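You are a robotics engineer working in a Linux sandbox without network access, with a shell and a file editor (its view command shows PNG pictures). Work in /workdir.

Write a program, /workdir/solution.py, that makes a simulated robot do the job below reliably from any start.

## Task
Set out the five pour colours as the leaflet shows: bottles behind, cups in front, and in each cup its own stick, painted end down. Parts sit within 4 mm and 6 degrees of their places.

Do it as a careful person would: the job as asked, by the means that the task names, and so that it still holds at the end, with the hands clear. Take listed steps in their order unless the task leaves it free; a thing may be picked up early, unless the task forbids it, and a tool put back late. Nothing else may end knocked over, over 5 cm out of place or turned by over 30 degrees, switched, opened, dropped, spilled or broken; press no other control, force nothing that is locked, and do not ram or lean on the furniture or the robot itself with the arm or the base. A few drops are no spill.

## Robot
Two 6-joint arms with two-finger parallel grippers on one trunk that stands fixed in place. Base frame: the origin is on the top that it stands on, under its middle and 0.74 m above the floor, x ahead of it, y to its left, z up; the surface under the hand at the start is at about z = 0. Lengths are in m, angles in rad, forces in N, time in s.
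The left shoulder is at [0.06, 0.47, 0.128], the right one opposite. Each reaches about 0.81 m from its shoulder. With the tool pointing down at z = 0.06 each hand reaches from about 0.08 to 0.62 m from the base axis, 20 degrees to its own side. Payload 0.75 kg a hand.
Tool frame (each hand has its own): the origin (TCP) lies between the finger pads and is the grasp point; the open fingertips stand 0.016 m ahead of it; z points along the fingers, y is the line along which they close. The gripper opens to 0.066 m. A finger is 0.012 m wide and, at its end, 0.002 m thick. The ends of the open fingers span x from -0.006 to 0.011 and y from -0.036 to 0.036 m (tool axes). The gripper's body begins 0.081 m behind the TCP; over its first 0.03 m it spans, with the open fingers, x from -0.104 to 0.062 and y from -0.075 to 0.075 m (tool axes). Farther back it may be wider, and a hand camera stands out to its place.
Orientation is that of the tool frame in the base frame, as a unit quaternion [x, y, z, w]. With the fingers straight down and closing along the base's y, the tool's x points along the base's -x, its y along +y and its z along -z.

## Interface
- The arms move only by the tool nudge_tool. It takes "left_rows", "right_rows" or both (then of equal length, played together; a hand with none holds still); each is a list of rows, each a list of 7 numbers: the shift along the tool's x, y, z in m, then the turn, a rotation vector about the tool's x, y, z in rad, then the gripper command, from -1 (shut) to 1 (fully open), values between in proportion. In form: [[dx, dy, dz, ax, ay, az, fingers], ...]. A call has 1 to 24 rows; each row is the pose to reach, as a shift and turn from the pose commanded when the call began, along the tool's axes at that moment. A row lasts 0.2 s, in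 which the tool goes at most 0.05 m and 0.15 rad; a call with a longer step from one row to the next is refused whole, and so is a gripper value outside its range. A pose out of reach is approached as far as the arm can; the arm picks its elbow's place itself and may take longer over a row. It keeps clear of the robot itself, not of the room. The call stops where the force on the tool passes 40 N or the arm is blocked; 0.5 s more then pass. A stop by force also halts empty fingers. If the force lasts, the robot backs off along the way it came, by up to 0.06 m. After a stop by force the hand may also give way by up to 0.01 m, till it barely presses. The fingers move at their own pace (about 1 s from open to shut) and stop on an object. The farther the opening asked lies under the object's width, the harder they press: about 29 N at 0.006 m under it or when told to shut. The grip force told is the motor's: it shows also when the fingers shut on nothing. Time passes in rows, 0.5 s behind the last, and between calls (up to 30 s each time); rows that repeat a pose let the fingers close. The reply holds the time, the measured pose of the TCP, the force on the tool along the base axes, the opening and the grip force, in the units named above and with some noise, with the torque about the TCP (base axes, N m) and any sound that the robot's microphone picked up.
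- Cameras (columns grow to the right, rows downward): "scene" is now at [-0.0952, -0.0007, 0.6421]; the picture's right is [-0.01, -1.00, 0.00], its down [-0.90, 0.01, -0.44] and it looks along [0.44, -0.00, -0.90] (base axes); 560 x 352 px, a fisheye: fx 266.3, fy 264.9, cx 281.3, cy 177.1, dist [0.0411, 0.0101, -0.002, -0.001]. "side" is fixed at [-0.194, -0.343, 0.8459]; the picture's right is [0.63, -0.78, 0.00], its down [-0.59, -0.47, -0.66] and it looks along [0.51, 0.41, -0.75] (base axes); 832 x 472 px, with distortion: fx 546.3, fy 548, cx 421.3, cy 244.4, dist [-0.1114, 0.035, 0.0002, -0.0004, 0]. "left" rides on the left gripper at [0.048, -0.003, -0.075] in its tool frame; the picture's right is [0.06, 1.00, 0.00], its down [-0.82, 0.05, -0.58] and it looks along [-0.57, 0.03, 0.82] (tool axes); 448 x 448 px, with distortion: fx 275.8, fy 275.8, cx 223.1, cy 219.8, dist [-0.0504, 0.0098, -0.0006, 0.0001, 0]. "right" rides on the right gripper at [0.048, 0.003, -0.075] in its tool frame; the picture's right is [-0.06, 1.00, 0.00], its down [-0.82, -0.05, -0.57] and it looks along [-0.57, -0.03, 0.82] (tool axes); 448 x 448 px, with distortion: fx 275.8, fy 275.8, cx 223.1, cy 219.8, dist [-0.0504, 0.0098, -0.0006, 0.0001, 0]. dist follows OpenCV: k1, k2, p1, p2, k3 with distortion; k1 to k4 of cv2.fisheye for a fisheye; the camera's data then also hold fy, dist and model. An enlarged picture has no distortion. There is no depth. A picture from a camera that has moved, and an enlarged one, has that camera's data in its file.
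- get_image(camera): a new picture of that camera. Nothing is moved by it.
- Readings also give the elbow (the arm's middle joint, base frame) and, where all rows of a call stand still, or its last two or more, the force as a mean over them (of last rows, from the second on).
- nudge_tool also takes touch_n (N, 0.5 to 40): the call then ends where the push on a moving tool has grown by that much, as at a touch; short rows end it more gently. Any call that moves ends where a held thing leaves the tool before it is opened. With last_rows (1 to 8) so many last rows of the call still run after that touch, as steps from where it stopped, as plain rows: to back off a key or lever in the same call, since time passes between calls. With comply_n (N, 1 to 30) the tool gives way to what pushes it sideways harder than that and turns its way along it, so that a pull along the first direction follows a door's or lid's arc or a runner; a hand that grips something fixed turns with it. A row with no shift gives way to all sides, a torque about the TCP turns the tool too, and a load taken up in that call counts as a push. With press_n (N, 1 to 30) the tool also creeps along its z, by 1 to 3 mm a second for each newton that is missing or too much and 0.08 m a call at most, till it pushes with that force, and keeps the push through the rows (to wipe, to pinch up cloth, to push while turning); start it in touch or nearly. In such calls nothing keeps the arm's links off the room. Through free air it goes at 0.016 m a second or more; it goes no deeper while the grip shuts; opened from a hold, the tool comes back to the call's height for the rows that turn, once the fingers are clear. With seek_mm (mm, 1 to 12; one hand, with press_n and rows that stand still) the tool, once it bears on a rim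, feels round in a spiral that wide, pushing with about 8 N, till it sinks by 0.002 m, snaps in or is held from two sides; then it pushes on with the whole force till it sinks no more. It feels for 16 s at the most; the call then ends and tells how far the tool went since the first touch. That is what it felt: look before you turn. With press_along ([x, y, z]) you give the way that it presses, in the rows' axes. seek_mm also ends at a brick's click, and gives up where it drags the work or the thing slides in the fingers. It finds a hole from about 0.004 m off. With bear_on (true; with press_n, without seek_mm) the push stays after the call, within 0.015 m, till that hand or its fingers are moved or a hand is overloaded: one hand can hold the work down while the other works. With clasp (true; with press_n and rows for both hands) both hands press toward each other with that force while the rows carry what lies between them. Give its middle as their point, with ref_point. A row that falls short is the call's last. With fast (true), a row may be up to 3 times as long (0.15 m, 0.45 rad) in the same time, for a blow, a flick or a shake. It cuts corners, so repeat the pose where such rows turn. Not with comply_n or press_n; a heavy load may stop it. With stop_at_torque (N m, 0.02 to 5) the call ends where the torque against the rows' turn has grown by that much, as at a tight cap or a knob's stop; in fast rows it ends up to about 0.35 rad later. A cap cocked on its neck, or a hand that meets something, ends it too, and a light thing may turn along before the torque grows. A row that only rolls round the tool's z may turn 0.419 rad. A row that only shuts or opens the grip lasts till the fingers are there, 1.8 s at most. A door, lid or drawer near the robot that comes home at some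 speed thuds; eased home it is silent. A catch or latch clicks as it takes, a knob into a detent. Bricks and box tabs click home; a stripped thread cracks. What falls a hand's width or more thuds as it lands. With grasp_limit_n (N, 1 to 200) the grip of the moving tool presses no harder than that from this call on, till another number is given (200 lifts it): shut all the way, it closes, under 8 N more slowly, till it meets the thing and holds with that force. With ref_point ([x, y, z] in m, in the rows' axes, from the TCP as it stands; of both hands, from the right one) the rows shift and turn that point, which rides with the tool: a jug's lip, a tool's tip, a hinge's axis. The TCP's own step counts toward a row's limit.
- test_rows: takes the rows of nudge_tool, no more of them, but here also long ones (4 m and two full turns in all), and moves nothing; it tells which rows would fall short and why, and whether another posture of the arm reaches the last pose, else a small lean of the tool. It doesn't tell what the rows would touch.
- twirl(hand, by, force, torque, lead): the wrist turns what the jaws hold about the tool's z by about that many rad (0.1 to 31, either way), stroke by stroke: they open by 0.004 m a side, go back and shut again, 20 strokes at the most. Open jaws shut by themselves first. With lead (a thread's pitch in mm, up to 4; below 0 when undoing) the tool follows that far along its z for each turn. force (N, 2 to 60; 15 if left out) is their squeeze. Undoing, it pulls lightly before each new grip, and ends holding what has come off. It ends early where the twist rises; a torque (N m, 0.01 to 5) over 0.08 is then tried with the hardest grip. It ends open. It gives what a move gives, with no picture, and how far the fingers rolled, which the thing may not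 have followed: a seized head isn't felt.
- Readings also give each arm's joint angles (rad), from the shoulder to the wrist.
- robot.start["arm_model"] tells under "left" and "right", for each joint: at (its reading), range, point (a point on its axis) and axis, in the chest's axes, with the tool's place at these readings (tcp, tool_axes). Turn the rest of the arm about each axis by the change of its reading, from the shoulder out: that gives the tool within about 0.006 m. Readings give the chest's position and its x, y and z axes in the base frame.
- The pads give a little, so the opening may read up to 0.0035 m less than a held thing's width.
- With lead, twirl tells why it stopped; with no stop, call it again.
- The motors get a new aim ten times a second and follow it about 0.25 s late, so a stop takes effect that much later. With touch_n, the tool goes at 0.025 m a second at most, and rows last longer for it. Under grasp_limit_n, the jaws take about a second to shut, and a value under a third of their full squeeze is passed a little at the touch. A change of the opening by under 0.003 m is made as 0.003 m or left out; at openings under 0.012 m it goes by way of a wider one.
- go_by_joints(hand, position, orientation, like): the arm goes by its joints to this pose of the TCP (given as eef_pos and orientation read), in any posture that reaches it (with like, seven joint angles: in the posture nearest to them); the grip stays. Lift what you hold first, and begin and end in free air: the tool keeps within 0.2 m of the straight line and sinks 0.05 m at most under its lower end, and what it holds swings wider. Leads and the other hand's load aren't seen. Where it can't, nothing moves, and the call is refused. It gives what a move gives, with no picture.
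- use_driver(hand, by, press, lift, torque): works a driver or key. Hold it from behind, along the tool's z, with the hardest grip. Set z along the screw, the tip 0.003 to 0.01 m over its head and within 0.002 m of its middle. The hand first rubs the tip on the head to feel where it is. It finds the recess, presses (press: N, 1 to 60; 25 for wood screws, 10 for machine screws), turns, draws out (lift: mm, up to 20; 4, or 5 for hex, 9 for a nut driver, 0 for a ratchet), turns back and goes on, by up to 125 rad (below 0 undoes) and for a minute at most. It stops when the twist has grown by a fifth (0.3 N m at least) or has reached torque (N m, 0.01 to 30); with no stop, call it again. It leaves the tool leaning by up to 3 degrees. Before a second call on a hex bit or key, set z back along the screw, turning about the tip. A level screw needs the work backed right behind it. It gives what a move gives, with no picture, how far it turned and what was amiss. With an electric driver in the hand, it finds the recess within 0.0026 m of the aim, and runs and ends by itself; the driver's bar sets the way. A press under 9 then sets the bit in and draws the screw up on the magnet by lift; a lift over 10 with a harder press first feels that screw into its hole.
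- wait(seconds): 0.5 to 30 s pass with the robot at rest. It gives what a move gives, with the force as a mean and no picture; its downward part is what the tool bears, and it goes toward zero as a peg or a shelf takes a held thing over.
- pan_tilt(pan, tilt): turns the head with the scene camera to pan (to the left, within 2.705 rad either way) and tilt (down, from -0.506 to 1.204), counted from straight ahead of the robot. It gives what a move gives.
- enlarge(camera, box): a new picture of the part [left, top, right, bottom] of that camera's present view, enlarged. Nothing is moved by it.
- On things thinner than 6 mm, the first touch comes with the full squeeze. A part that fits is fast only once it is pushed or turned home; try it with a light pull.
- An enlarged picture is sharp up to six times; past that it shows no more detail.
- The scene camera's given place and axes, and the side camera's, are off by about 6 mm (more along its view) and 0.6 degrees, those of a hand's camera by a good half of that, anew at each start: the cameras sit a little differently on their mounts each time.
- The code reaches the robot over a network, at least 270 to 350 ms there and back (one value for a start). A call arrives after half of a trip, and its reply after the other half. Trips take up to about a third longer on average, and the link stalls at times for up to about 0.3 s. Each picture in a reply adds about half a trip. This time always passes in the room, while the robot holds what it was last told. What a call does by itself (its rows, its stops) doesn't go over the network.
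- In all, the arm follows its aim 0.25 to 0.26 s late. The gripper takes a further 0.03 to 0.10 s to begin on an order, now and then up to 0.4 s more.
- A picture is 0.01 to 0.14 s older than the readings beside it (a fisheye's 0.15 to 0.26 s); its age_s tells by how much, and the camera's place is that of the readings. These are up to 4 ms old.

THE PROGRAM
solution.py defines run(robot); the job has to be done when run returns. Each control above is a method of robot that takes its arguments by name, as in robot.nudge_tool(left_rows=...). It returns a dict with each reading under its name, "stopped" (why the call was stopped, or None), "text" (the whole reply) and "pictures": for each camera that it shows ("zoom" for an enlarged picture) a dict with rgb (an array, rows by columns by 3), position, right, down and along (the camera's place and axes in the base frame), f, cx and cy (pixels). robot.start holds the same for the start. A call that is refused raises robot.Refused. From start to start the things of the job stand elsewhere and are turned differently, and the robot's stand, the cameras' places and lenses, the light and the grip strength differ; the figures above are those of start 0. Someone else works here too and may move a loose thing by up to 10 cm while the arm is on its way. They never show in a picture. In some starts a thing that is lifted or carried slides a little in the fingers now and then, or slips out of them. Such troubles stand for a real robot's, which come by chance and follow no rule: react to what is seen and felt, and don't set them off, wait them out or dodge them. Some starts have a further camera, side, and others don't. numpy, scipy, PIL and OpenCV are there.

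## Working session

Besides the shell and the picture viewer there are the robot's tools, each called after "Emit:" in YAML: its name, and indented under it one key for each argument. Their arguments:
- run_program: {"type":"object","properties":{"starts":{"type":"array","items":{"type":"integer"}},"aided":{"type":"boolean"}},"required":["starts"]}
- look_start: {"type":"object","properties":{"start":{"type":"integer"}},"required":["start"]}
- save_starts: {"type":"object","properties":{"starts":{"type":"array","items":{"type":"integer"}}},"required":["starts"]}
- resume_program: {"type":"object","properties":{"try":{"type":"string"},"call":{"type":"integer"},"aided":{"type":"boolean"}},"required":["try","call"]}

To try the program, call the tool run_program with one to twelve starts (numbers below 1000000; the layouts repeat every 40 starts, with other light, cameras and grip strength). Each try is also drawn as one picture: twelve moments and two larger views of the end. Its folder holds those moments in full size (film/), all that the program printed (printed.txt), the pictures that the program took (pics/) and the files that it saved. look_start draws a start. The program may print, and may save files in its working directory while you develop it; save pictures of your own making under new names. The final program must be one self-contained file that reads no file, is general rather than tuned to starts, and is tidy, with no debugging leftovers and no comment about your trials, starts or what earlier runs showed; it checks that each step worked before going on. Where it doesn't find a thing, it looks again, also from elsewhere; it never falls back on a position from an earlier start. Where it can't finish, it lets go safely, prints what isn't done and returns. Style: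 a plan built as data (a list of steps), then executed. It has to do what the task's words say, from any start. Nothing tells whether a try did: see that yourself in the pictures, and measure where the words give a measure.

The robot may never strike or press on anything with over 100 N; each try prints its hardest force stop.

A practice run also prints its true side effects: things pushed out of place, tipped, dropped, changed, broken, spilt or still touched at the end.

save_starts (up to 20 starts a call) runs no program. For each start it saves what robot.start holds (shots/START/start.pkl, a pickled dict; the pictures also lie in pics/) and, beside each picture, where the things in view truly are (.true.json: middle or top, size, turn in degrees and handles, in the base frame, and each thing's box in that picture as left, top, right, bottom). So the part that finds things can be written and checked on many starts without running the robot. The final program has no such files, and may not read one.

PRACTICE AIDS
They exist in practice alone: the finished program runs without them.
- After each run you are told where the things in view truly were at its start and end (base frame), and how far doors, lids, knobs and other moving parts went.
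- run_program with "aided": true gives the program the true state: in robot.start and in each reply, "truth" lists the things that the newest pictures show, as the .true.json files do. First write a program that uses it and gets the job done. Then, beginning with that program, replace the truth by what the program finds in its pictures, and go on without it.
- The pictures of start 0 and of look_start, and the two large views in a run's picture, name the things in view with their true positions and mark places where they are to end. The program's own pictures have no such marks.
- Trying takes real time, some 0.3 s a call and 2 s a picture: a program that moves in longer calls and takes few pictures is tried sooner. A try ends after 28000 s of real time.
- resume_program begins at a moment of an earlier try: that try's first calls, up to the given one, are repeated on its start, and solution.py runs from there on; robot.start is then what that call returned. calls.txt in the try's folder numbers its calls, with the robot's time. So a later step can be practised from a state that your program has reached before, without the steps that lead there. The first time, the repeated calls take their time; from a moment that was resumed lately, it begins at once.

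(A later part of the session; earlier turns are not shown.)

```bash
cd /workdir/dev; cat src/10_base.py src/20_view.py src/30_shapes.py
```

```text
"""Sets out the five pour colours on the tray as the leaflet shows: bottles, then cups, then sticks.

The head camera finds the tray, the leaflet and the things. The tray's rings then serve as a
calibration target for both arms, and every grasp and set-down is aimed by the hand's own camera.
What one arm cannot bring to its place is passed to the other: bottles and cups by way of the
table, sticks from hand to hand.
"""
import heapq
import itertools
from collections import namedtuple

import cv2
import numpy as np
from scipy.optimize import least_squares, linear_sum_assignment
from scipy.spatial.distance import cdist
from scipy.spatial.transform import Rotation

# A paint's tints as hue (degrees), its tolerance and least saturation; the two channels whose contrast shows it.
Paint = namedtuple("Paint", "tints channels")
PAINTS = {
    "copper": Paint([(13, 9, 0.26)], (0, 1)),
    "teal": Paint([(190, 22, 0.22)], (1, 0)),
    "violet": Paint([(261, 22, 0.22)], (2, 1)),
    "berry": Paint([(338, 14, 0.30)], (0, 1)),
    "gold": Paint([(38, 6, 0.57), (28, 7, 0.86)], (1, 2)),
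}
WOOD_HUE = 36

# The tray: x to the back, y to the left, origin on the table under its middle.
PITCH, BOARD_TOP, BOARD_HALF = 0.08, 0.012, (0.067, 0.205)
Ring = namedtuple("Ring", "x inner outer top")
RINGS = {"bottle": Ring(0.036, 0.0185, 0.0218, 0.040), "cup": Ring(-0.036, 0.0251, 0.0285, 0.034)}

# The things: origin at the foot, z along the axis; a stick's x is the normal of its face.
BOTTLE_R, BOTTLE_H, BOTTLE_HEEL, SHOULDER = 0.016, 0.104, 0.002, 0.0793
LABEL_FROM, LABEL_TO, CAP_R, CAP_FROM = 0.0105, 0.0507, 0.013, 0.0842
CUP_FOOT_R, CUP_TOP_R, CUP_RIM_R, CUP_BEAD, CUP_H, CUP_PAINT = 0.020, 0.028, 0.0295, 0.0011, 0.0693, 0.052
STICK_L, STICK_W, STICK_T, STICK_PAINT = 0.114, 0.014, 0.002, 0.062
PAINT_LEVELS = {"bottle": (0.008, 0.065), "cup": (0.028,), "stick": (0.03, 0.045)}
STICK_FOOT_Z, STICK_REST, STICK_LEAN = 0.0044, np.array([0, 0.0222, CUP_H]), np.radians(26)
RACK_TOP, RACK_FLOOR, RACK_HALF = 0.030, 0.006, (0.022, 0.105)

# The gripper, in tool axes: the middle of a pad, and the corners that the hand's camera sees of an open finger.
FULL_OPEN, PAD_X = 0.066, 0.003
FINGER_CORNERS = [(0.0083, 0.033, 0.017), (-0.0018, 0.033, 0.017), (0.0109, 0.045, -0.001), (-0.0137, 0.036, -0.019)]
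FINGER_SLICES = [0.017, 0.007, -0.005, -0.019, -0.037, -0.058, -0.08]
GRIPPER_BOXES = [((-0.023, -0.077, -0.105), (0.023, 0.077, -0.077)), ((-0.042, -0.026, -0.14), (0.029, 0.026, -0.083)),
                 ((-0.113, -0.026, -0.14), (-0.04, 0.026, -0.087)), ((0.022, -0.015, -0.093), (0.064, 0.015, -0.067))]

# The leaflet: origin in the middle of its foot edge. Its pictures show the five places from left to right,
# between the given spots (to the left, up the card).
CARD_HALF, CARD_LENGTH, CARD_LEAN = 0.21, 0.302, np.radians(29.5)
CARD_PLAN = ((-0.0742, 0.047), (-0.1962, 0.0885))
CARD_ROWS = [((-0.0885, 0.059), (-0.1835, 0.059)), ((-0.0885, 0.213), (-0.176, 0.2005)),
             ((0.0395, 0.221), (-0.0475, 0.208)), ((0.044, 0.076), (-0.042, 0.063))]

X, Y, Z = np.eye(3)


class Trouble(Exception):
    """A step did not work out; the message says what was seen or felt."""


# ---------------------------------------------------------------- geometry

def turn(vector):
    return cv2.Rodrigues(np.asarray(vector, float))[0]


def turn_of(R):
    return Rotation.from_matrix(R).as_rotvec()


def about(axis, angles):
    """Rotations about one axis by any number of angles."""
    K, angles = np.cross(np.eye(3), axis), np.asarray(angles, float)[..., None, None]
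    return np.eye(3) + np.sin(angles) * K + (1 - np.cos(angles)) * (K @ K)


def pose(position=(0, 0, 0), R=np.eye(3)):
    T = np.zeros(np.broadcast_shapes(np.shape(position)[:-1], R.shape[:-2]) + (4, 4))
    T[..., :3, :3], T[..., :3, 3], T[..., 3, 3] = R, position, 1
    return T


def inv(T):
    return np.linalg.inv(T)


def apply(T, points):
    """One pose applied to any array of points, or many poses to a list of points."""
    moved = np.asarray(points, float) @ np.swapaxes(T[..., :3, :3], -1, -2)
    return moved + (T[:3, 3] if T.ndim == 2 else T[..., None, :3, 3])


def shifted(T, shift):
    return pose(T[..., :3, 3] + shift, T[..., :3, :3])


def twist(six):
    return pose(six[:3], turn(six[3:]))


def offset(A, B):
    """The shift and the turn, in base axes, that lead from pose A to pose B."""
    return np.concatenate([B[..., :3, 3] - A[..., :3, 3], turn_of((B @ inv(A))[..., :3, :3])], -1)


def between(A, B, share):
    d = offset(A, B) * share
    return pose(A[:3, 3] + d[:3], turn(d[3:]) @ A[:3, :3])


def norm(v):
    return np.linalg.norm(v, axis=-1)


def unit(v):
    return v / (norm(v)[..., None] + 1e-12)


def wrap(angle):
    return (angle + np.pi) % (2 * np.pi) - np.pi


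def swing(a, b):
    """The least rotation that takes direction a to direction b."""
    axis = np.cross(a, b)
    return turn(unit(axis) * np.arctan2(norm(axis), np.dot(a, b)))


def lean_of(T):
    return np.arccos(np.clip(T[..., 2, 2], -1, 1))


def grid(*axes):
    return np.stack(np.meshgrid(*axes, indexing="ij"), -1).reshape(-1, len(axes))


def steps(half, step):
    n = int(np.ceil(half / step - 1e-9))
    return np.arange(-n, n + 1) * step


def circle(z, radius, n=24):
    a = np.arange(n) * 2 * np.pi / n
    return np.stack([radius * np.cos(a), radius * np.sin(a), np.full(n, z)], 1)


# A box or an upright cylinder in the axes T; a cylinder with a wall is a tube.
Solid = namedtuple("Solid", "T half radius wall", defaults=[0.0])


def box(T, centre, half):
    return Solid(T @ pose(centre), np.array(half), 0.0)


def cylinder(T, low, high, radius):
    return Solid(T @ pose([0, 0, (low + high) / 2]), np.array([0, 0, (high - low) / 2]), radius)


def distance(points, solids):
    """Signed distance of points to the nearest solid, for distances up to 0.1 m."""
    flat = points.reshape(-1, 3).astype(np.float32)
    nearest = np.full(len(flat), 0.1, np.float32)
    low, high = flat.min(0), flat.max(0)
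    for T, half, radius, wall in solids:
        if norm(np.clip(T[:3, 3], low, high) - T[:3, 3]) > norm(half) + radius + 0.1:
            continue
        T, half = T.astype(np.float32), half.astype(np.float32)
        x, y, z = np.abs(T[:3, :3].T @ (flat - T[:3, 3]).T) - half[:, None]
        across = np.hypot(np.maximum(x, 0), np.maximum(y, 0)) + np.minimum(np.maximum(x, y), 0) - radius
        across = np.maximum(across, -across - wall) if wall else across
        outside = np.hypot(np.maximum(across, 0), np.maximum(z, 0))
        nearest = np.minimum(nearest, outside + np.minimum(np.maximum(across, z), 0))
    return nearest.reshape(points.shape[:-1])
# ---------------------------------------------------------------- pictures

def sample(image, uv):
    flat = uv.reshape(-1, 2).astype(np.float32)
    padded = np.concatenate([flat, np.zeros((1024 - len(flat) % 1024, 2), np.float32)]).reshape(-1, 1024, 2)
    values = cv2.remap(image, padded, None, cv2.INTER_LINEAR, borderMode=cv2.BORDER_REPLICATE)
    return values.reshape((-1,) + image.shape[2:])[:len(flat)].reshape(uv.shape[:-1] + image.shape[2:])


def ramp(value, middle, width):
    return np.clip(0.5 + (value - middle) / width, 0, 1)


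def camera_pose(picture):
    u, _, vt = np.linalg.svd(np.array([picture["right"], picture["down"], picture["along"]], float).T)
    return pose(picture["position"], u @ vt)


class View:
    """A picture with its lens and pose, white-balanced so that the table is grey 1."""

    def __init__(self, picture, T, white=None):
        self.T = T
        self.f = np.array([picture["f"], picture.get("fy", picture["f"])], float)
        self.c = np.array([picture["cx"], picture["cy"]], float)
        self.lens, self.k = picture.get("model"), picture.get("dist")
        raw = np.asarray(picture["rgb"], np.float32)
        self.size = np.array(raw.shape[1::-1])
        self.white = self.table_colour(raw, white)
        self.rgb = raw / self.white
        self.maps = {}

    @property
    def eye(self):
        return self.T[:3, 3]

    def table_colour(self, raw, otherwise):
        uv = grid(np.arange(4, self.size[0], 8), np.arange(4, self.size[1], 8))
        ray = self.ray(uv)
        spot = self.eye - ray * self.eye[2] / np.minimum(ray[:, 2:], -1e-3)
        colours = raw[uv[:, 1], uv[:, 0]]
        grey = (colours.max(1) > 90) & (colours.min(1) > 0.76 * colours.max(1))
        table = grey & (abs(spot[:, 0] - 0.3) < 0.27) & (abs(spot[:, 1]) < 0.6)
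        if table.sum() > 200:
            return np.median(colours[table], 0)
        if otherwise is not None:
            return otherwise
        return np.median(colours[grey] if grey.any() else colours + 1, 0)

    def bend(self, xy):
        r2, k = (xy ** 2).sum(-1, keepdims=True), self.k
        if self.lens == "fisheye":
            r = np.sqrt(r2) + 1e-12
            t = np.arctan(r)
            return xy / r * t * (1 + k[0] * t ** 2 + k[1] * t ** 4 + k[2] * t ** 6 + k[3] * t ** 8)
        if self.lens is None:
            return xy
        r2, x, y = np.minimum(r2, 3), xy[..., :1], xy[..., 1:]
        skew = [2 * k[2] * x * y + k[3] * (r2 + 2 * x * x), k[2] * (r2 + 2 * y * y) + 2 * k[3] * x * y]
        return xy * (1 + k[0] * r2 + k[1] * r2 ** 2 + k[4] * r2 ** 3) + np.concatenate(skew, -1)

    def px(self, points):
        local = (np.asarray(points, float) - self.eye) @ self.T[:3, :3]
        return self.bend(local[..., :2] / np.maximum(local[..., 2:], 2e-3)) * self.f + self.c

    def ray(self, uv):
        bent = (np.asarray(uv, float) - self.c) / self.f
        xy = bent
        for _ in range(12 if self.lens else 0):
            xy = xy + bent - self.bend(xy)
        return np.concatenate([xy, np.ones_like(xy[..., :1])], -1) @ self.T[:3, :3].T

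    def on_level(self, uv, z):
        ray = self.ray(uv)
        return self.eye + ray * (z - self.eye[2]) / np.minimum(ray[..., 2:], -1e-3)

    def holds(self, uv, margin=3):
        return ((uv >= margin) & (uv <= self.size - 1 - margin)).all(-1)

    def scale(self, point):
        """Pixels to the metre at that point."""
        return self.f[0] / max((point - self.eye) @ self.T[:3, 2], 0.03)

    def map(self, name):
        if name not in self.maps:
            self.maps[name] = self.make_map(name)
        return self.maps[name]

    def make_map(self, name):
        if name == "soft":
            return cv2.GaussianBlur(self.rgb, (0, 0), 0.7)
        soft = self.map("soft")
        if name == "hsv":
            return cv2.cvtColor(soft, cv2.COLOR_RGB2HSV)
        if name == "light":
            return np.log((soft.min(2) + soft.mean(2)) / 2 + 0.13)
        if name == "any":
            return np.log(soft + 0.13) * 0.6
        if name == "dim":
            return -self.map("light")
        if name == "shade":
            return -np.minimum(soft.max(2), 0.7)
        if name == "warm":
            return (soft[..., 0] - soft[..., 2]) / (soft[..., 0] + soft[..., 2] + 0.1)
        if name == "robot":
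            dark = (soft.max(2) < 0.42) & (np.ptp(soft, axis=2) < 0.06)
            dark = cv2.morphologyEx(dark.astype(np.float32), cv2.MORPH_OPEN, np.ones((3, 3)))
            return cv2.dilate(cv2.morphologyEx(dark, cv2.MORPH_CLOSE, np.ones((7, 7))), np.ones((5, 5)))
        high, low = PAINTS[name].channels
        return (soft[..., high] - soft[..., low]) / (soft[..., high] + soft[..., low] + 0.1)

    def tint(self, hue, tolerance, least):
        h, s, v = self.map("hsv").transpose(2, 0, 1)
        near = 1 - ramp(abs((h - hue + 180) % 360 - 180), tolerance, 4)
        return near * ramp(s, least, 0.1) * ramp(s * v, 0.07, 0.04)

    def paint(self, colour):
        """How surely each pixel shows that paint."""
        if ("paint", colour) not in self.maps:
            self.maps["paint", colour] = np.max([self.tint(*tint) for tint in PAINTS[colour].tints], 0)
        return self.maps["paint", colour]

    def ridges(self, width):
        """Bright bands up to that many pixels wide."""
        size = int(2 * width + 5) | 1
        kernel = cv2.getStructuringElement(cv2.MORPH_ELLIPSE, (size, size))
        return np.minimum(cv2.morphologyEx(self.map("light"), cv2.MORPH_TOPHAT, kernel), 0.3) * (1 - self.map("robot"))


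# ---------------------------------------------------------------- fitting outlines to edges

# Points of an outline, its direction there, and the way across it in which the named map falls.
Edge = namedtuple("Edge", "points along across map")


class Fit(namedtuple("Fit", "T information matched visible")):
    @property
    def share(self):
        return self.matched / max(self.visible, 1)

    @property
    def merit(self):
        return self.matched - (self.visible - self.matched)


def hoop(z, radius, name, across, eye=None, side=0, n=48):
    """A circle round the axis; across is (outward, upward); side keeps the near (1) or far (-1) part."""
    points = circle(z, radius, n)
    outward = circle(0, 1, n)
    keep = np.ones(n, bool) if not side else side * (outward @ eye - radius) > 0
    return Edge(points[keep], np.cross(Z, outward)[keep], (across[0] * outward + across[1] * Z)[keep], name)


def bead(z, radius, thickness, eye):
    """Both borders of a round-edged rim as seen from the eye."""
    middle = hoop(z, radius, "any", (1, 0))
    across = unit(np.cross(middle.along, eye - middle.points))
    return [middle._replace(points=middle.points + side * thickness * across, across=side * across) for side in (-1, 1)]


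def line(start, end, across, name, n=10):
    points = np.linspace(start, end, n)
    return Edge(points, np.tile(unit(points[-1] - points[0]), (n, 1)), np.tile(across, (n, 1)), name)


def thickened(edge, thickness, eye):
    """The edge of a plate that is thick along x, moved to the face on which it bounds the plate as seen from the eye."""
    behind = np.sign(((eye - edge.points) * edge.across).sum(1) * eye[0])
    return edge._replace(points=edge.points - np.outer(behind, X) * thickness / 2)


def flanks(low, high, name, eye, n=10):
    """The two lines that bound a cone from (z, radius) low to high, as seen from the eye."""
    slope = (high[1] - low[1]) / (high[0] - low[0])
    cosine = (low[1] + slope * (eye[2] - low[0])) / max(norm(eye[:2]), 1e-6)
    if abs(cosine) > 0.9:
        return []
    outward = [turn(Z * (np.arctan2(eye[1], eye[0]) + side * np.arccos(cosine))) @ X for side in (-1, 1)]
    return [line(o * low[1] + Z * low[0], o * high[1] + Z * high[0], o, name, n) for o in outward]


def unblocked(points, eye, solids):
    if not solids or not len(points):
        return np.ones(len(points), bool)
    way = eye - points
    along = np.minimum(np.geomspace(0.004, 0.2, 26), 0.8 * norm(way)[:, None])
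    return distance(points[:, None] + along[..., None] * unit(way)[:, None], solids).min(1) > 0


def project_outline(view, outline, T, solids):
    """The outline's visible points: model points, pixels, image normals and the names of their maps."""
    edges = outline(apply(inv(T), view.eye))
    points, along, across = (np.concatenate([edge[i] for edge in edges]) for i in range(3))
    names = np.concatenate([[edge.map] * len(edge.points) for edge in edges])
    uv = view.px(apply(T, points))
    normal = unit(view.px(apply(T, points + 1e-4 * along)) - uv)[:, ::-1] * [1, -1]
    normal *= np.sign(((view.px(apply(T, points + 1e-4 * across)) - uv) * normal).sum(1, keepdims=True))
    seen = view.holds(uv, 4) & ((sample(view.map("robot"), uv) < 0.2) | np.isin(names, ["any", "dim", "shade"]))
    seen[seen] = unblocked(apply(T, points[seen]), view.eye, solids)
    return points[seen], uv[seen], normal[seen], names[seen]


def fall(view, names, uv, normal, span=0.6):
    """How fast each point's map falls along its normal; uv may hold several places for each point."""
    rate = np.zeros(uv.shape[:-1])
    for name in set(names):
        own = names == name
        step = normal[own, None] * span
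        change = sample(view.map(name), uv[own] - step) - sample(view.map(name), uv[own] + step)
        rate[own] = norm(change) if name == "any" else change
    return rate * view.holds(uv)


def snap(view, outline, guesses, solids=(), span=0.6):
    """The guess at which the outline best lies on edges; the middle one is taken to show what is in sight."""
    points, _, normal, names = project_outline(view, outline, guesses[len(guesses) // 2], solids)
    if len(points) < 8:
        return guesses[len(guesses) // 2]
    uv = view.px(apply(guesses, points)).swapaxes(0, 1)
    return guesses[np.clip(fall(view, names, uv, normal, span), -0.03 * span, 0.1 * span).sum(0).argmax()]


def fit_outline(view, outline, T, frame, spread, solids=(), reaches=(3, 2, 1.5)):
    """Moves the outline onto the picture's edges; spread is the prior's, as shift and turn about frame."""
    start, six, prior = T, np.zeros(6), np.diag(1 / np.square(spread))
    for reach in reaches:
        points, uv, normal, names = project_outline(view, outline, T, solids)
        if len(points) < 8:
            return Fit(T, prior, 0, len(points))
        across = steps(reach + 0.25, 0.25)
        places = uv[:, None] + across[:, None] * normal[:, None]
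        beside = normal[:, None, ::-1] * [1, -1]
        rate = sum(fall(view, names, places + side * beside, normal) for side in (-1, 0, 1)) / 3
        peak = rate[:, 1:-1].argmax(1) + 1
        before, top, after = (rate[np.arange(len(peak)), peak + i] for i in (-1, 0, 1))
        found = uv + normal * (across[peak] + (before - after) / (8 * (before - 2 * top + after) - 1e-9))[:, None]
        strength = np.clip(top / 0.05, 0, 1) ** 2 * (top > 0.012) * (top >= before) * (top >= after)
        found[strength == 0] = uv[strength == 0]

        def miss(motion):
            return ((view.px(apply(frame @ twist(motion) @ inv(frame) @ start, points)) - found) * normal).sum(1)

        for _ in range(4):
            misses = miss(six)
            J = np.stack([(miss(six + d) - misses) / 1e-6 for d in np.eye(6) * 1e-6], 1)
            weight = strength / (1 + (3 * misses / reach) ** 2) * min(1, 40 / (strength.sum() + 1e-6)) / 0.3 ** 2
            information = J.T @ (weight[:, None] * J) + prior
            six = six - np.linalg.solve(information, J.T @ (weight * misses) + prior @ six)
        T = frame @ twist(six) @ inv(frame) @ start
    return Fit(T, information, int(((abs(miss(six)) < 0.9) & (strength > 0)).sum()), len(points))
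# ---------------------------------------------------------------- shapes

def socket_centre(kind, column):
    """In the tray's axes; column 0 is the leftmost."""
    return np.array([RINGS[kind].x, (2 - column) * PITCH, BOARD_TOP])


def tray_outline(_eye):
    edges = []
    for (kind, ring), column in itertools.product(RINGS.items(), range(5)):
        for radius, way in ((ring.inner, -1), (ring.outer, 1)):
            edge = hoop(ring.top - BOARD_TOP, radius, "light", (way, 0), n=36)
            edges.append(edge._replace(points=edge.points + socket_centre(kind, column)))
    return edges


def ring_middles():
    return np.concatenate([circle(ring.top - BOARD_TOP, (ring.inner + ring.outer) / 2, 14) + socket_centre(kind, column)
                           for kind, ring in RINGS.items() for column in range(5)])


def tray_solids(tray, hollow=False):
    rings = [cylinder(tray @ pose(socket_centre(kind, column)), 0, ring.top - BOARD_TOP, ring.outer)
             ._replace(wall=hollow * (ring.outer - ring.inner))
             for kind, ring in RINGS.items() for column in range(5)]
    return rings + [box(tray, Z * BOARD_TOP / 2, [*BOARD_HALF, BOARD_TOP / 2])]


def best_on_rings(view, guesses, rings):
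    """The guess of the tray's pose that puts these points of its rings on bright bands."""
    width = 0.0035 * view.scale(guesses[len(guesses) // 2][:3, 3])
    bands = cv2.GaussianBlur(view.ridges(min(width, 9)), (0, 0), 2) - 0.05 * (1 - view.map("robot"))
    scores = []
    for part in np.array_split(guesses, len(guesses) // 2000 + 1):
        uv = view.px(apply(part, rings))
        scores.append((sample(bands, uv) * view.holds(uv)).sum(1))
    return guesses[np.concatenate(scores).argmax()]


def on_card(spots):
    spots = np.asarray(spots, float)
    return 0.004 * Z + spots[..., :1] * Y + spots[..., 1:] * (turn(Y * CARD_LEAN) @ Z)


def card_outline(_eye):
    edges = []
    for ((left, low), (right, high)), way in ((((CARD_HALF, 0.003), (-CARD_HALF, CARD_LENGTH)), 1), (CARD_PLAN, -1)):
        corners = on_card([(left, low), (right, low), (right, high), (left, high)])
        for start, end in zip(corners, np.roll(corners, -1, 0)):
            outward = unit((start + end) / 2 - corners.mean(0))
            edges.append(line(start + (end - start) / 20, end - (end - start) / 20, way * outward, "light", 9))
    return edges


def card_solids(card):
    leaning = box(card @ pose(R=turn(Y * CARD_LEAN)), [0.03, 0, CARD_LENGTH / 2], [0.03, CARD_HALF, CARD_LENGTH / 2])
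    return [leaning, box(card, [0.16, 0, 0.13], [0.04, CARD_HALF, 0.13])]


def finger_outline(_eye):
    """The edges round the open fingertips as the hand's camera sees them, in tool axes."""
    edges = []
    for side in (-1, 1):
        near, far, top, under = np.array(FINGER_CORNERS) * [1, side, 1]
        edges += [line(near + 0.1 * (top - near), top, X, "shade", 14),
                  line(near + 0.2 * (far - near), near + 0.8 * (far - near), -side * Y, "shade", 8),
                  line(far + 0.1 * (under - far), under, -side * Y, "shade", 14)]
    return edges


def cup_radius(z):
    return CUP_FOOT_R + (CUP_TOP_R - CUP_FOOT_R) * z / CUP_H


def leaning_stick(lean=STICK_LEAN):
    """A stick's pose in its cup as the leaflet draws it: resting on the rim to the left, face up."""
    R = about(X, -lean) @ about(Z, np.pi / 2)
    return pose(STICK_REST - R[..., 2] / R[..., 2, 2:] * (CUP_H - STICK_FOOT_Z), R)


def stick_corners(low, high):
    return grid([-STICK_T / 2, STICK_T / 2], [-STICK_W / 2, STICK_W / 2], [low, high])


class Thing:
    """A bottle, cup or stick: its shape, its colour and where it was last seen."""

    def __init__(self, kind, colour):
        self.kind, self.colour, self.T = kind, colour, None

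    def __str__(self):
        return f"the {self.colour} {self.kind}"

    def solids(self, T=None):
        T = self.T if T is None else T
        if self.kind == "bottle":
            return [cylinder(T, 0, CAP_FROM, BOTTLE_R), cylinder(T, CAP_FROM, BOTTLE_H, CAP_R)]
        if self.kind == "cup":
            return [cylinder(T, 0, CUP_H / 2, cup_radius(CUP_H / 2)), cylinder(T, CUP_H / 2, CUP_H, CUP_RIM_R)]
        return [box(T, [0, 0, STICK_L / 2], [STICK_T / 2, STICK_W / 2, STICK_L / 2])]

    def spheres(self):
        """Rows of centre and radius that fill the thing, in its own axes."""
        if self.kind == "stick":
            edge = (STICK_W - STICK_T) / 2
            return grid([0], [-edge, edge], np.linspace(0.003, STICK_L - 0.003, 19), [STICK_T / 2])
        levels = ([(z, BOTTLE_R) for z in (0.005, 0.03, 0.055, 0.08)] if self.kind == "bottle"
                  else [(z, cup_radius(z) + 0.001) for z in (0.005, 0.025, 0.045, 0.065)])
        return np.concatenate([np.c_[circle(z, r - 0.005, 8), np.full(8, 0.005)] for z, r in levels])

    def patches(self, T):
        """Convex parts from foot to top, each with 1 if painted, 0 if not, and None if it may be either."""
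        def part(low, high):
            return np.concatenate([circle(*low, 16), circle(*high, 16)])

        if self.kind == "bottle":
            return [(part((0, BOTTLE_R), (LABEL_FROM, BOTTLE_R)), 1),
                    (part((LABEL_FROM, BOTTLE_R), (LABEL_TO, BOTTLE_R)), 0),
                    (part((LABEL_TO, BOTTLE_R), (SHOULDER, BOTTLE_R)), 1),
                    (part((CAP_FROM, CAP_R), (BOTTLE_H, CAP_R)), 0)]
        if self.kind == "cup":
            return [(part((0, CUP_FOOT_R), (CUP_PAINT, cup_radius(CUP_PAINT))), 1)]
        sunk, racked = RACK_TOP - RACK_FLOOR, T[2, 3] < BOARD_TOP and lean_of(T) < 0.2
        return [(stick_corners(0, sunk), None if racked else 1), (stick_corners(sunk, STICK_PAINT), 1)]

    def outline(self, eye):
        paint = self.colour
        if self.kind == "bottle":
            if eye[2] - BOTTLE_H > 0.3 * norm(eye[:2]):
                top = [hoop(SHOULDER, BOTTLE_R, paint, (1, 0), eye, -1),
                       hoop(BOTTLE_H - 0.0005, CAP_R, "dim", (1, 0), eye, -1)]
            else:
                top = [hoop(BOTTLE_H - 0.0005, CAP_R, "any", (0, 1), eye, 1),
                       *flanks((CAP_FROM + 0.002, CAP_R), (BOTTLE_H - 0.002, CAP_R), "any", eye, 6)]
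            return [*top, hoop(BOTTLE_HEEL, BOTTLE_R, paint, (0, -1), eye, 1),
                    hoop(LABEL_FROM, BOTTLE_R, "light", (0, -1), eye, 1),
                    hoop(LABEL_TO, BOTTLE_R, "light", (0, 1), eye, 1),
                    hoop(CAP_FROM, CAP_R, paint, (0, 1), eye, 1),
                    *flanks((LABEL_FROM + 0.002, BOTTLE_R), (LABEL_TO - 0.002, BOTTLE_R), "warm", eye),
                    *flanks((LABEL_TO + 0.002, BOTTLE_R), (SHOULDER - 0.002, BOTTLE_R), paint, eye)]
        if self.kind == "cup":
            sides = flanks((0.004, cup_radius(0.004)), (0.04, cup_radius(0.04)), "any", eye, 5)
            foot = [hoop(0.001, CUP_FOOT_R, name, (1, 0), eye, 1) for name in (paint, "light") if sides]
            return bead(CUP_H, CUP_RIM_R - CUP_BEAD, CUP_BEAD, eye) + sides + foot
        edges = []
        for side in (-1, 1):
            y = side * STICK_W / 2
            edges += [line([0, y, 0.008], [0, y, STICK_PAINT - 0.008], side * Y, "any", 16),
                      line([0, y, STICK_PAINT + 0.008], [0, y, STICK_L - 0.008], side * Y, "any", 12)]
        outward = np.array([[0, np.cos(a), np.sin(a)] for a in np.linspace(0.4, np.pi - 0.4, 9)])
        top, tip = outward * STICK_W / 2 + Z * (STICK_L - STICK_W / 2), (Z - outward) * STICK_W / 2
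        edges += [Edge(top, np.cross(X, outward), outward, "any"), Edge(tip, np.cross(X, outward), -outward, "any")]
        return [thickened(edge, STICK_T, eye) for edge in edges]

    def lying(self):
        """Its poses when it lies on the table with its top toward x; a stick may be flat or on edge."""
        level = turn(Y * np.pi / 2)
        if self.kind == "stick":
            return [pose(Z * STICK_T / 2, level), pose(Z * STICK_W / 2, level @ turn(Z * np.pi / 2))]
        taper = np.arctan2(CUP_RIM_R - CUP_FOOT_R, CUP_H) if self.kind == "cup" else 0
        return [pose(Z * (CUP_FOOT_R if taper else BOTTLE_R) * np.cos(taper), turn(-Y * taper) @ level)]

    def own_blockers(self, T):
        """The cap hides part of a bottle's own outline."""
        return [cylinder(T, CAP_FROM + 0.002, BOTTLE_H - 0.001, CAP_R - 0.0005)] if self.kind == "bottle" else []


def silhouettes(view, solids):
    """0 in the pixels that these solids cover, else 1."""
    mask = np.ones(view.size[::-1], np.float32)
    for T, half, radius, _ in solids:
        if 0.04 < (T[:3, 3] - view.eye) @ view.T[:3, 2]:
            shell = (grid(*np.c_[-half, half])[:, None] + circle(0, radius, 12)).reshape(-1, 3)
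            hull = cv2.convexHull(view.px(apply(T, shell)).astype(np.float32))[:, 0]
            cv2.fillConvexPoly(mask, np.round(np.clip(hull, -4000, 4000)).astype(np.int32), 0.0)
    return mask


def uncovered(view, solids, point):
    """Marks the pixels in which neither the robot nor one of these solids stands before that point."""
    nearer = [solid for solid in solids if norm(solid.T[:3, 3] - view.eye) < norm(point - view.eye)]
    return (1 - view.map("robot")) * silhouettes(view, nearer)


def likeness(view, thing, T, mask, paint=None):
    """Overlap (0 to 1) of the thing's paint, were it at T, with that paint in the picture; and the share in sight."""
    patches = thing.patches(T)[::1 if apply(inv(T), view.eye)[2] > 0.05 else -1]
    hulls = [(cv2.convexHull(view.px(apply(T, points)).astype(np.float32))[:, 0], kind) for points, kind in patches]
    corners = np.concatenate([hull for hull, _ in hulls])
    border = 0.008 * view.scale(T[:3, 3])
    low, high = np.floor(corners.min(0) - border).astype(int), np.ceil(corners.max(0) + border).astype(int)
    start, end = np.maximum(low, 0), np.minimum(high, view.size)
    if (end <= start).any() or (high - low).max() > 2 * view.size.max():
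        return 0.0, 0.0
    drawn = np.zeros((high - low)[::-1], np.uint8)
    for hull, kind in hulls:
        cv2.fillConvexPoly(drawn, np.round((hull - low) * 16).astype(np.int32), 2 if kind is None else kind, shift=4)
    whole = (drawn == 1).sum()
    drawn = drawn[start[1] - low[1]:end[1] - low[1], start[0] - low[0]:end[0] - low[0]]
    window = np.s_[start[1]:end[1], start[0]:end[0]]
    paint, painted = (view.paint(thing.colour) if paint is None else paint)[window], drawn == 1
    counts = (drawn < 2) * np.maximum(mask[window], paint)
    union = (counts * np.maximum(paint, painted)).sum()
    return (counts * paint * painted).sum() / (union + 0.1 * whole + 1), (counts * painted).sum() / (whole + 1)


def bareness(view, thing, T, mask=None):
    """How much of what can be seen of a stick's unpainted end, were it at T, looks like bare wood."""
    if thing.kind != "stick":
        return 1.0
    uv = view.px(apply(T, grid([0], [-0.003, 0, 0.003], np.linspace(0.074, 0.108, 12))))
    hue, saturation, value = sample(view.map("hsv"), uv).T
    wood = (abs(hue - WOOD_HUE) < 8) & (abs(saturation - 0.4) < 0.16) & (value > 0.7)
    in_sight = view.holds(uv) * (1 if mask is None else sample(mask, uv))
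    return ((wood * in_sight).sum() + 1.5) / (in_sight.sum() + 3)
```

```bash
cd /workdir/dev; cat src/40_kinematics.py src/50_arm.py
```

```text
# ---------------------------------------------------------------- the arms' build

SHOULDERS = {"left": np.array([0.06, 0.47, 0.128]), "right": np.array([0.06, -0.47, 0.128])}
UPPER_ARM, FOREARM, HAND = np.array([0.05955, 0, 0.3]), 0.3, 0.1998
TOOL_AXES = np.array([[0, 0, 1.0], [0, 1, 0], [-1, 0, 0]])
DOWN = np.diag([-1.0, 1, -1])
JOINT_RANGES = np.array([[-2.4, -1.7, 0.45, -2.3, 0.3, -2.85], [2.4, 1.12, 2.95, 2.3, 2.08, 2.85]])
JOINT_LEVERS = np.array([0.5, 0.5, 0.4, 0.25, 0.25, 0.2])


def chain(side, q):
    """Elbow, wrist and the tool's pose, for any number of postures."""
    upper = about(Z, q[..., 0]) @ about(Y, q[..., 1])
    fore = upper @ about(Y, q[..., 2] - np.pi / 2)
    hand = fore @ about(X, q[..., 3]) @ about(Y, q[..., 4]) @ about(X, q[..., 5])
    elbow = SHOULDERS[side] + upper @ UPPER_ARM
    wrist = elbow + FOREARM * fore[..., 0]
    return elbow, wrist, pose(wrist + HAND * hand[..., 0], hand @ TOOL_AXES)


def posture(side, T):
    """The joint angles, elbow up, for any number of tool poses; out of reach, the elbow comes out straight."""
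    x, y, z = np.moveaxis(T[..., :3, 3] - HAND * T[..., :3, 2] - SHOULDERS[side], -1, 0)
    upper, crook = norm(UPPER_ARM), np.arctan2(UPPER_ARM[0], UPPER_ARM[2])
    bend = np.arccos(np.clip((x * x + y * y + z * z - upper ** 2 - FOREARM ** 2) / (2 * upper * FOREARM), -1, 1))
    waist, elbow = np.arctan2(y, x), bend + crook
    shoulder = np.arctan2(np.hypot(x, y), z) - np.arctan2(FOREARM * np.sin(bend), upper + FOREARM * np.cos(bend)) - crook
    W = about(Y, np.pi / 2 - shoulder - elbow) @ about(Z, -waist) @ T[..., :3, :3] @ TOOL_AXES.T
    wrist = [np.arctan2(W[..., 1, 0], -W[..., 2, 0]), np.arccos(np.clip(W[..., 0, 0], -1, 1)),
             np.arctan2(W[..., 0, 1], W[..., 0, 2])]
    return np.stack([waist, shoulder, elbow, *wrist], -1)


def leeway(q):
    """How far each posture is from the ends of the joints' ranges; negative beyond them."""
    return np.minimum(q - JOINT_RANGES[0], JOINT_RANGES[1] - q).min(-1)


def joint_line(a, b, step):
    n = int(np.ceil(norm((b - a) * JOINT_LEVERS) / step)) + 1
    return np.linspace(a, b, n + 1)[1:]


def finger_solids(T, opening):
    solids = []
    for side, (tip, root) in itertools.product((-1, 1), zip(FINGER_SLICES, FINGER_SLICES[1:])):
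        back = FINGER_SLICES[0] - (tip + root) / 2
        width, thickness = min(0.0052 + 0.31 * back, 0.026), min(0.0015 + 0.18 * back, 0.013)
        centre = [PAD_X, side * (opening / 2 + thickness), (tip + root) / 2]
        solids.append(box(T, centre, [width, thickness, (tip - root) / 2]))
    return solids


def gripper_solids(T, opening):
    body = [box(T, (np.array(low) + high) / 2, (np.array(high) - low) / 2) for low, high in GRIPPER_BOXES]
    return finger_solids(T, opening) + body


def filling(solids):
    """Rows of centre and radius of spheres that fill these boxes."""
    rows = []
    for T, half, *_ in solids:
        radius = min(0.012, half.min())
        counts = np.ceil(2 * (half - radius) / max(1.6 * radius, 0.006)).astype(int) + 1
        centres = grid(*(np.linspace(-h, h, n) for h, n in zip(half - radius, counts)))
        rows.append(np.c_[apply(T, centres), np.full(len(centres), radius + 0.0005)])
    return np.concatenate(rows)


def hand_spheres(opening):
    return np.r_[filling(gripper_solids(np.eye(4), opening)), grid([0], [0], [-0.16, -0.2], [0.038])]


def rod(start, end, radius):
    return cylinder(pose(start, swing(Z, unit(end - start))), -radius / 2, norm(end - start) + radius / 2, radius)


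def plinth(side):
    T = pose(SHOULDERS[side] * [1, 1, 0])
    return [cylinder(T, 0, 0.025, 0.108), cylinder(T, 0, 0.16, 0.07)]


def guard_gap(side, T):
    """How far the hand, at its reading T, is from where the robot stops it short of the arm's own plinth."""
    points = apply(T, [[0, -0.03, -0.05], [0, 0.03, -0.05], [0, 0, -0.15], [0, 0, -0.2]]) - SHOULDERS[side] * [1, 1, 0]
    points[..., 2] -= np.clip(points[..., 2], 0, 0.08)
    return norm(points).min(-1) - 0.142
# ---------------------------------------------------------------- an arm

# Spread of the faults that set the true tool off its reading: base pose, joint zeros, tool pose.
FAULT_SPREAD = np.array([12, 12, 8, 10, 10, 15, 12, 12, 12, 60, 60, 60, 1.5, 1.5, 3, 5, 5, 5]) * 1e-3
Sighting = namedtuple("Sighting", "q camera covariance")


def slack(side, q):
    """Command less reading at which each joint comes to rest in that posture, going down and going up."""
    elbow, wrist, T = chain(side, q)
    lever = norm((elbow / 4 + wrist / 2 + T[:3, 3] / 4 - SHOULDERS[side])[:2])
    return np.array([[-2.3, 1.5 - 85 * lever, -16, -3, -3, -2.8], [2.4, 3.1 - 20 * lever, -3, 2, 1.5, 2.8]]) * 1e-3


class Arm:
    """Moves in true poses: it learns its faults from sightings of the tray and leads its joints by their slack."""

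    def __init__(self, robot, side):
        self.robot, self.side = robot, side
        self.faults, self.sightings, self.mishaps = np.zeros(18), [], []
        self.opening, self.load, self.hold, self.how = FULL_OPEN, None, None, None
        self.note(robot.start)
        self.command, self.anchored, self.white = self.reading, False, None
        self.mount = inv(self.reading) @ camera_pose(robot.start["pictures"][side])

    def note(self, reply):
        R = Rotation.from_quat(reply[f"{self.side}_orientation"]).as_matrix()
        self.reading = pose(reply[f"{self.side}_eef_pos"], R)
        self.q = posture(self.side, self.reading)
        self.width, force = reply[f"{self.side}_grip_width"], reply[f"{self.side}_grip_force"]
        self.empty = self.width < (0.0004 if force > 2 else 0.004)

    def pose_at(self, q, faults=None):
        base, zeros, tool = np.split(self.faults if faults is None else faults, 3)
        return twist(base) @ chain(self.side, q + zeros)[2] @ twist(tool)

    def joints_for(self, T):
        base, zeros, tool = np.split(self.faults, 3)
        return posture(self.side, inv(twist(base)) @ T @ inv(twist(tool))) - zeros

    @property
    def T(self):
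        return self.pose_at(self.q)

    def solids(self, q=None):
        """The arm without its load, as it stands or in the posture q."""
        q = self.q if q is None else q
        (elbow, wrist, _), T = chain(self.side, q), self.pose_at(q)
        links = [rod(SHOULDERS[self.side], elbow, 0.05), rod(elbow, wrist, 0.035), cylinder(T, -0.23, -0.135, 0.037)]
        return links + gripper_solids(T, self.width)

    def spheres(self):
        """The hand and what it holds, in tool axes."""
        parts = [hand_spheres(max(self.width, self.opening))]
        if self.load:
            held = self.load.spheres()
            parts.append(np.c_[apply(self.hold, held[:, :3]), held[:, 3]])
        return np.concatenate(parts)

    def clearance(self, q, spheres, solids):
        """The gap that hand and forearm keep in each of these postures."""
        elbow, wrist, reading = chain(self.side, q)
        forearm = np.linspace(elbow, wrist, 7, axis=-2)
        hand = distance(apply(self.pose_at(q), spheres[:, :3]), solids + plinth(self.side)) - spheres[:, 3]
        return np.min([hand.min(-1), distance(forearm, solids).min(-1) - 0.04, guard_gap(self.side, reading)], 0)

    # ---- moving

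    def anchor(self):
        """Rows count from the commanded pose, which is known again after a move by joints."""
        T = chain(self.side, self.q + slack(self.side, self.q).mean(0))[2]
        try:
            self.note(self.robot.go_by_joints(hand=self.side, position=T[:3, 3].tolist(),
                                              orientation=Rotation.from_matrix(T[:3, :3]).as_quat().tolist()))
            self.command, self.anchored = T, True
        except self.robot.Refused:
            pass

    def send(self, commands, **options):
        poses = [self.command]
        for T in commands:
            start, step = poses[-1], offset(poses[-1], T)
            parts = int(max(norm(step[:3]) / 0.048, norm(step[3:]) / 0.125)) + 1
            poses += [between(start, T, (i + 1) / parts) for i in range(parts)]
        for batch in np.array_split(np.array(poses[1:]), (len(poses) + 14) // 16):
            local = inv(self.command) @ batch
            fingers = np.full(len(batch), np.clip(2 * self.opening / FULL_OPEN - 1, -1, 1))
            rows = np.c_[local[:, :3, 3], turn_of(local[:, :3, :3]), fingers]
            reply = self.robot.nudge_tool(**{f"{self.side}_rows": rows.tolist()}, **options)
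            self.note(reply)
            self.command = batch[-1]
            if reply["stopped"] or "out of reach" in reply["text"]:
                self.command, self.anchored = self.reading, False
                raise Trouble(f"the {self.side} arm stopped: {reply['stopped'] or 'the pose is out of its reach'}")
            if self.load and self.empty:
                raise Trouble(f"{self.load} has slipped out of the {self.side} hand")

    def follow(self, path):
        """Goes through these postures, with each joint's command ahead of it by its slack."""
        if not self.anchored:
            self.anchor()
        at, aim, aims = self.q, posture(self.side, self.command), []
        for goal in path:
            down, up = slack(self.side, goal)
            moving, lead = abs(goal - at) > 0.0004, np.where(goal > at, up, down)
            if not aims:
                aims.append(np.where(moving, at + lead, aim))
            at, aim = np.where(moving, goal, at), np.where(moving, goal + lead, aim)
            aims.append(aim)
        self.send(chain(self.side, np.array(aims + [aim]))[2])
        self.anchored = self.anchored and norm((self.q - path[-1]) * JOINT_LEVERS) < 0.008

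    def glide(self, *poses):
        """Goes from one pose to the next in straight lines."""
        way = []
        for start, end in zip([self.T, *poses], poses):
            gap = offset(start, end)
            n = int(max(norm(gap[:3]) / 0.007, norm(gap[3:]) / 0.06)) + 1
            way += [between(start, end, (i + 1) / n) for i in range(n)]
        path = self.joints_for(np.array(way))
        if leeway(path).min() < min(-0.1, leeway(self.q) - 0.01):
            raise Trouble(f"the {self.side} arm is at the end of its reach")
        self.follow(path)

    def miss(self, T, point=np.zeros(3)):
        """How far that point of the tool is from where T would have it."""
        return apply(T, point) - apply(self.T, point)

    def settle(self, T, onward, tolerance, point=np.zeros(3)):
        """Takes up what is left of the miss; along the direction onward, twice the tolerance will do."""
        goal = aim = self.joints_for(T)
        for _ in range(3):
            miss = self.miss(T, point)
            if norm(np.cross(miss, unit(onward))) < tolerance and norm(miss) < 2 * tolerance:
                return
            aim = aim + (goal - self.q) / 3
            self.follow([aim])

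    def set_fingers(self, opening, **options):
        self.opening = opening
        self.send([self.command], **options)

    def bear(self, down, shift=np.zeros(3)):
        """Feels along that direction till the fingertips bear lightly, and keeps that push through the shift."""
        way = np.linspace(0 * shift, shift, 6 + int(norm(shift) / 0.006))
        self.send(shifted(self.command, way), press_n=4, press_along=(down @ self.command[:3, :3]).tolist())
        self.anchored = False

    # ---- seeing

    def look(self):
        view = View(self.robot.get_image(camera=self.side)["pictures"][self.side], self.T @ self.mount, self.white)
        self.white = view.white
        return view

    def find_fingers(self, view):
        """Sets the camera's mount by the open fingertips in its picture."""
        view.T = self.mount
        shifts = grid(steps(0.013, 0.0006), steps(0.013, 0.0006), steps(0.018, 0.002)) @ self.mount[:3, :3].T
        T = snap(view, finger_outline, pose(shifts), span=1.5)
        fit = fit_outline(view, finger_outline, T, pose(view.eye), [0.005] * 3 + [0.006] * 3, reaches=(8, 5, 3, 2, 1.5))
        if fit.share > 0.85:
            self.mount = inv(fit.T) @ self.mount
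        view.T = self.T @ self.mount
        return fit.share > 0.85

    def learn(self, view, tray, solids):
        """Refits the arm's faults with this picture of the tray; tells whether the tray was recognised."""
        doubt = [0.2, 0.06, 0.04, 0.03, 0.016][min(len(self.sightings), 4)]
        hand = pose(self.T[:3, 3])
        swings = Rotation.from_rotvec(grid(*[steps(doubt, min(doubt / 4, 0.016))] * 3)).as_matrix()
        guesses = hand @ pose(R=swings) @ inv(hand) @ tray
        rings = ring_middles()
        rings = rings[unblocked(apply(tray, rings), view.eye, solids)]
        fit = fit_outline(view, tray_outline, best_on_rings(view, guesses, rings), hand,
                          [0.01] * 3 + [0.04] * 3, solids, reaches=(7, 5, 3, 2, 1.5))
        if fit.matched < 70 or fit.share < 0.55:
            return False
        self.sightings.append(Sighting(self.q, tray @ inv(fit.T) @ view.T, inv(fit.information)))
        q, cameras, covariances = (np.array(column) for column in zip(*self.sightings))
        noise = np.diag(np.square([0.0005] * 3 + [0.002] * 3)) * np.r_[np.ones(len(q) - 1), 0.04][:, None, None]
        weights = inv(np.linalg.cholesky(covariances + noise))

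        def misses(scaled):
            gaps = offset(self.pose_at(q, scaled * FAULT_SPREAD), cameras @ inv(self.mount))
            return np.r_[(weights @ gaps[..., None]).ravel(), scaled]

        self.faults = least_squares(misses, self.faults / FAULT_SPREAD, loss="soft_l1", f_scale=2.5).x * FAULT_SPREAD
        view.T = self.T @ self.mount
        return True
```

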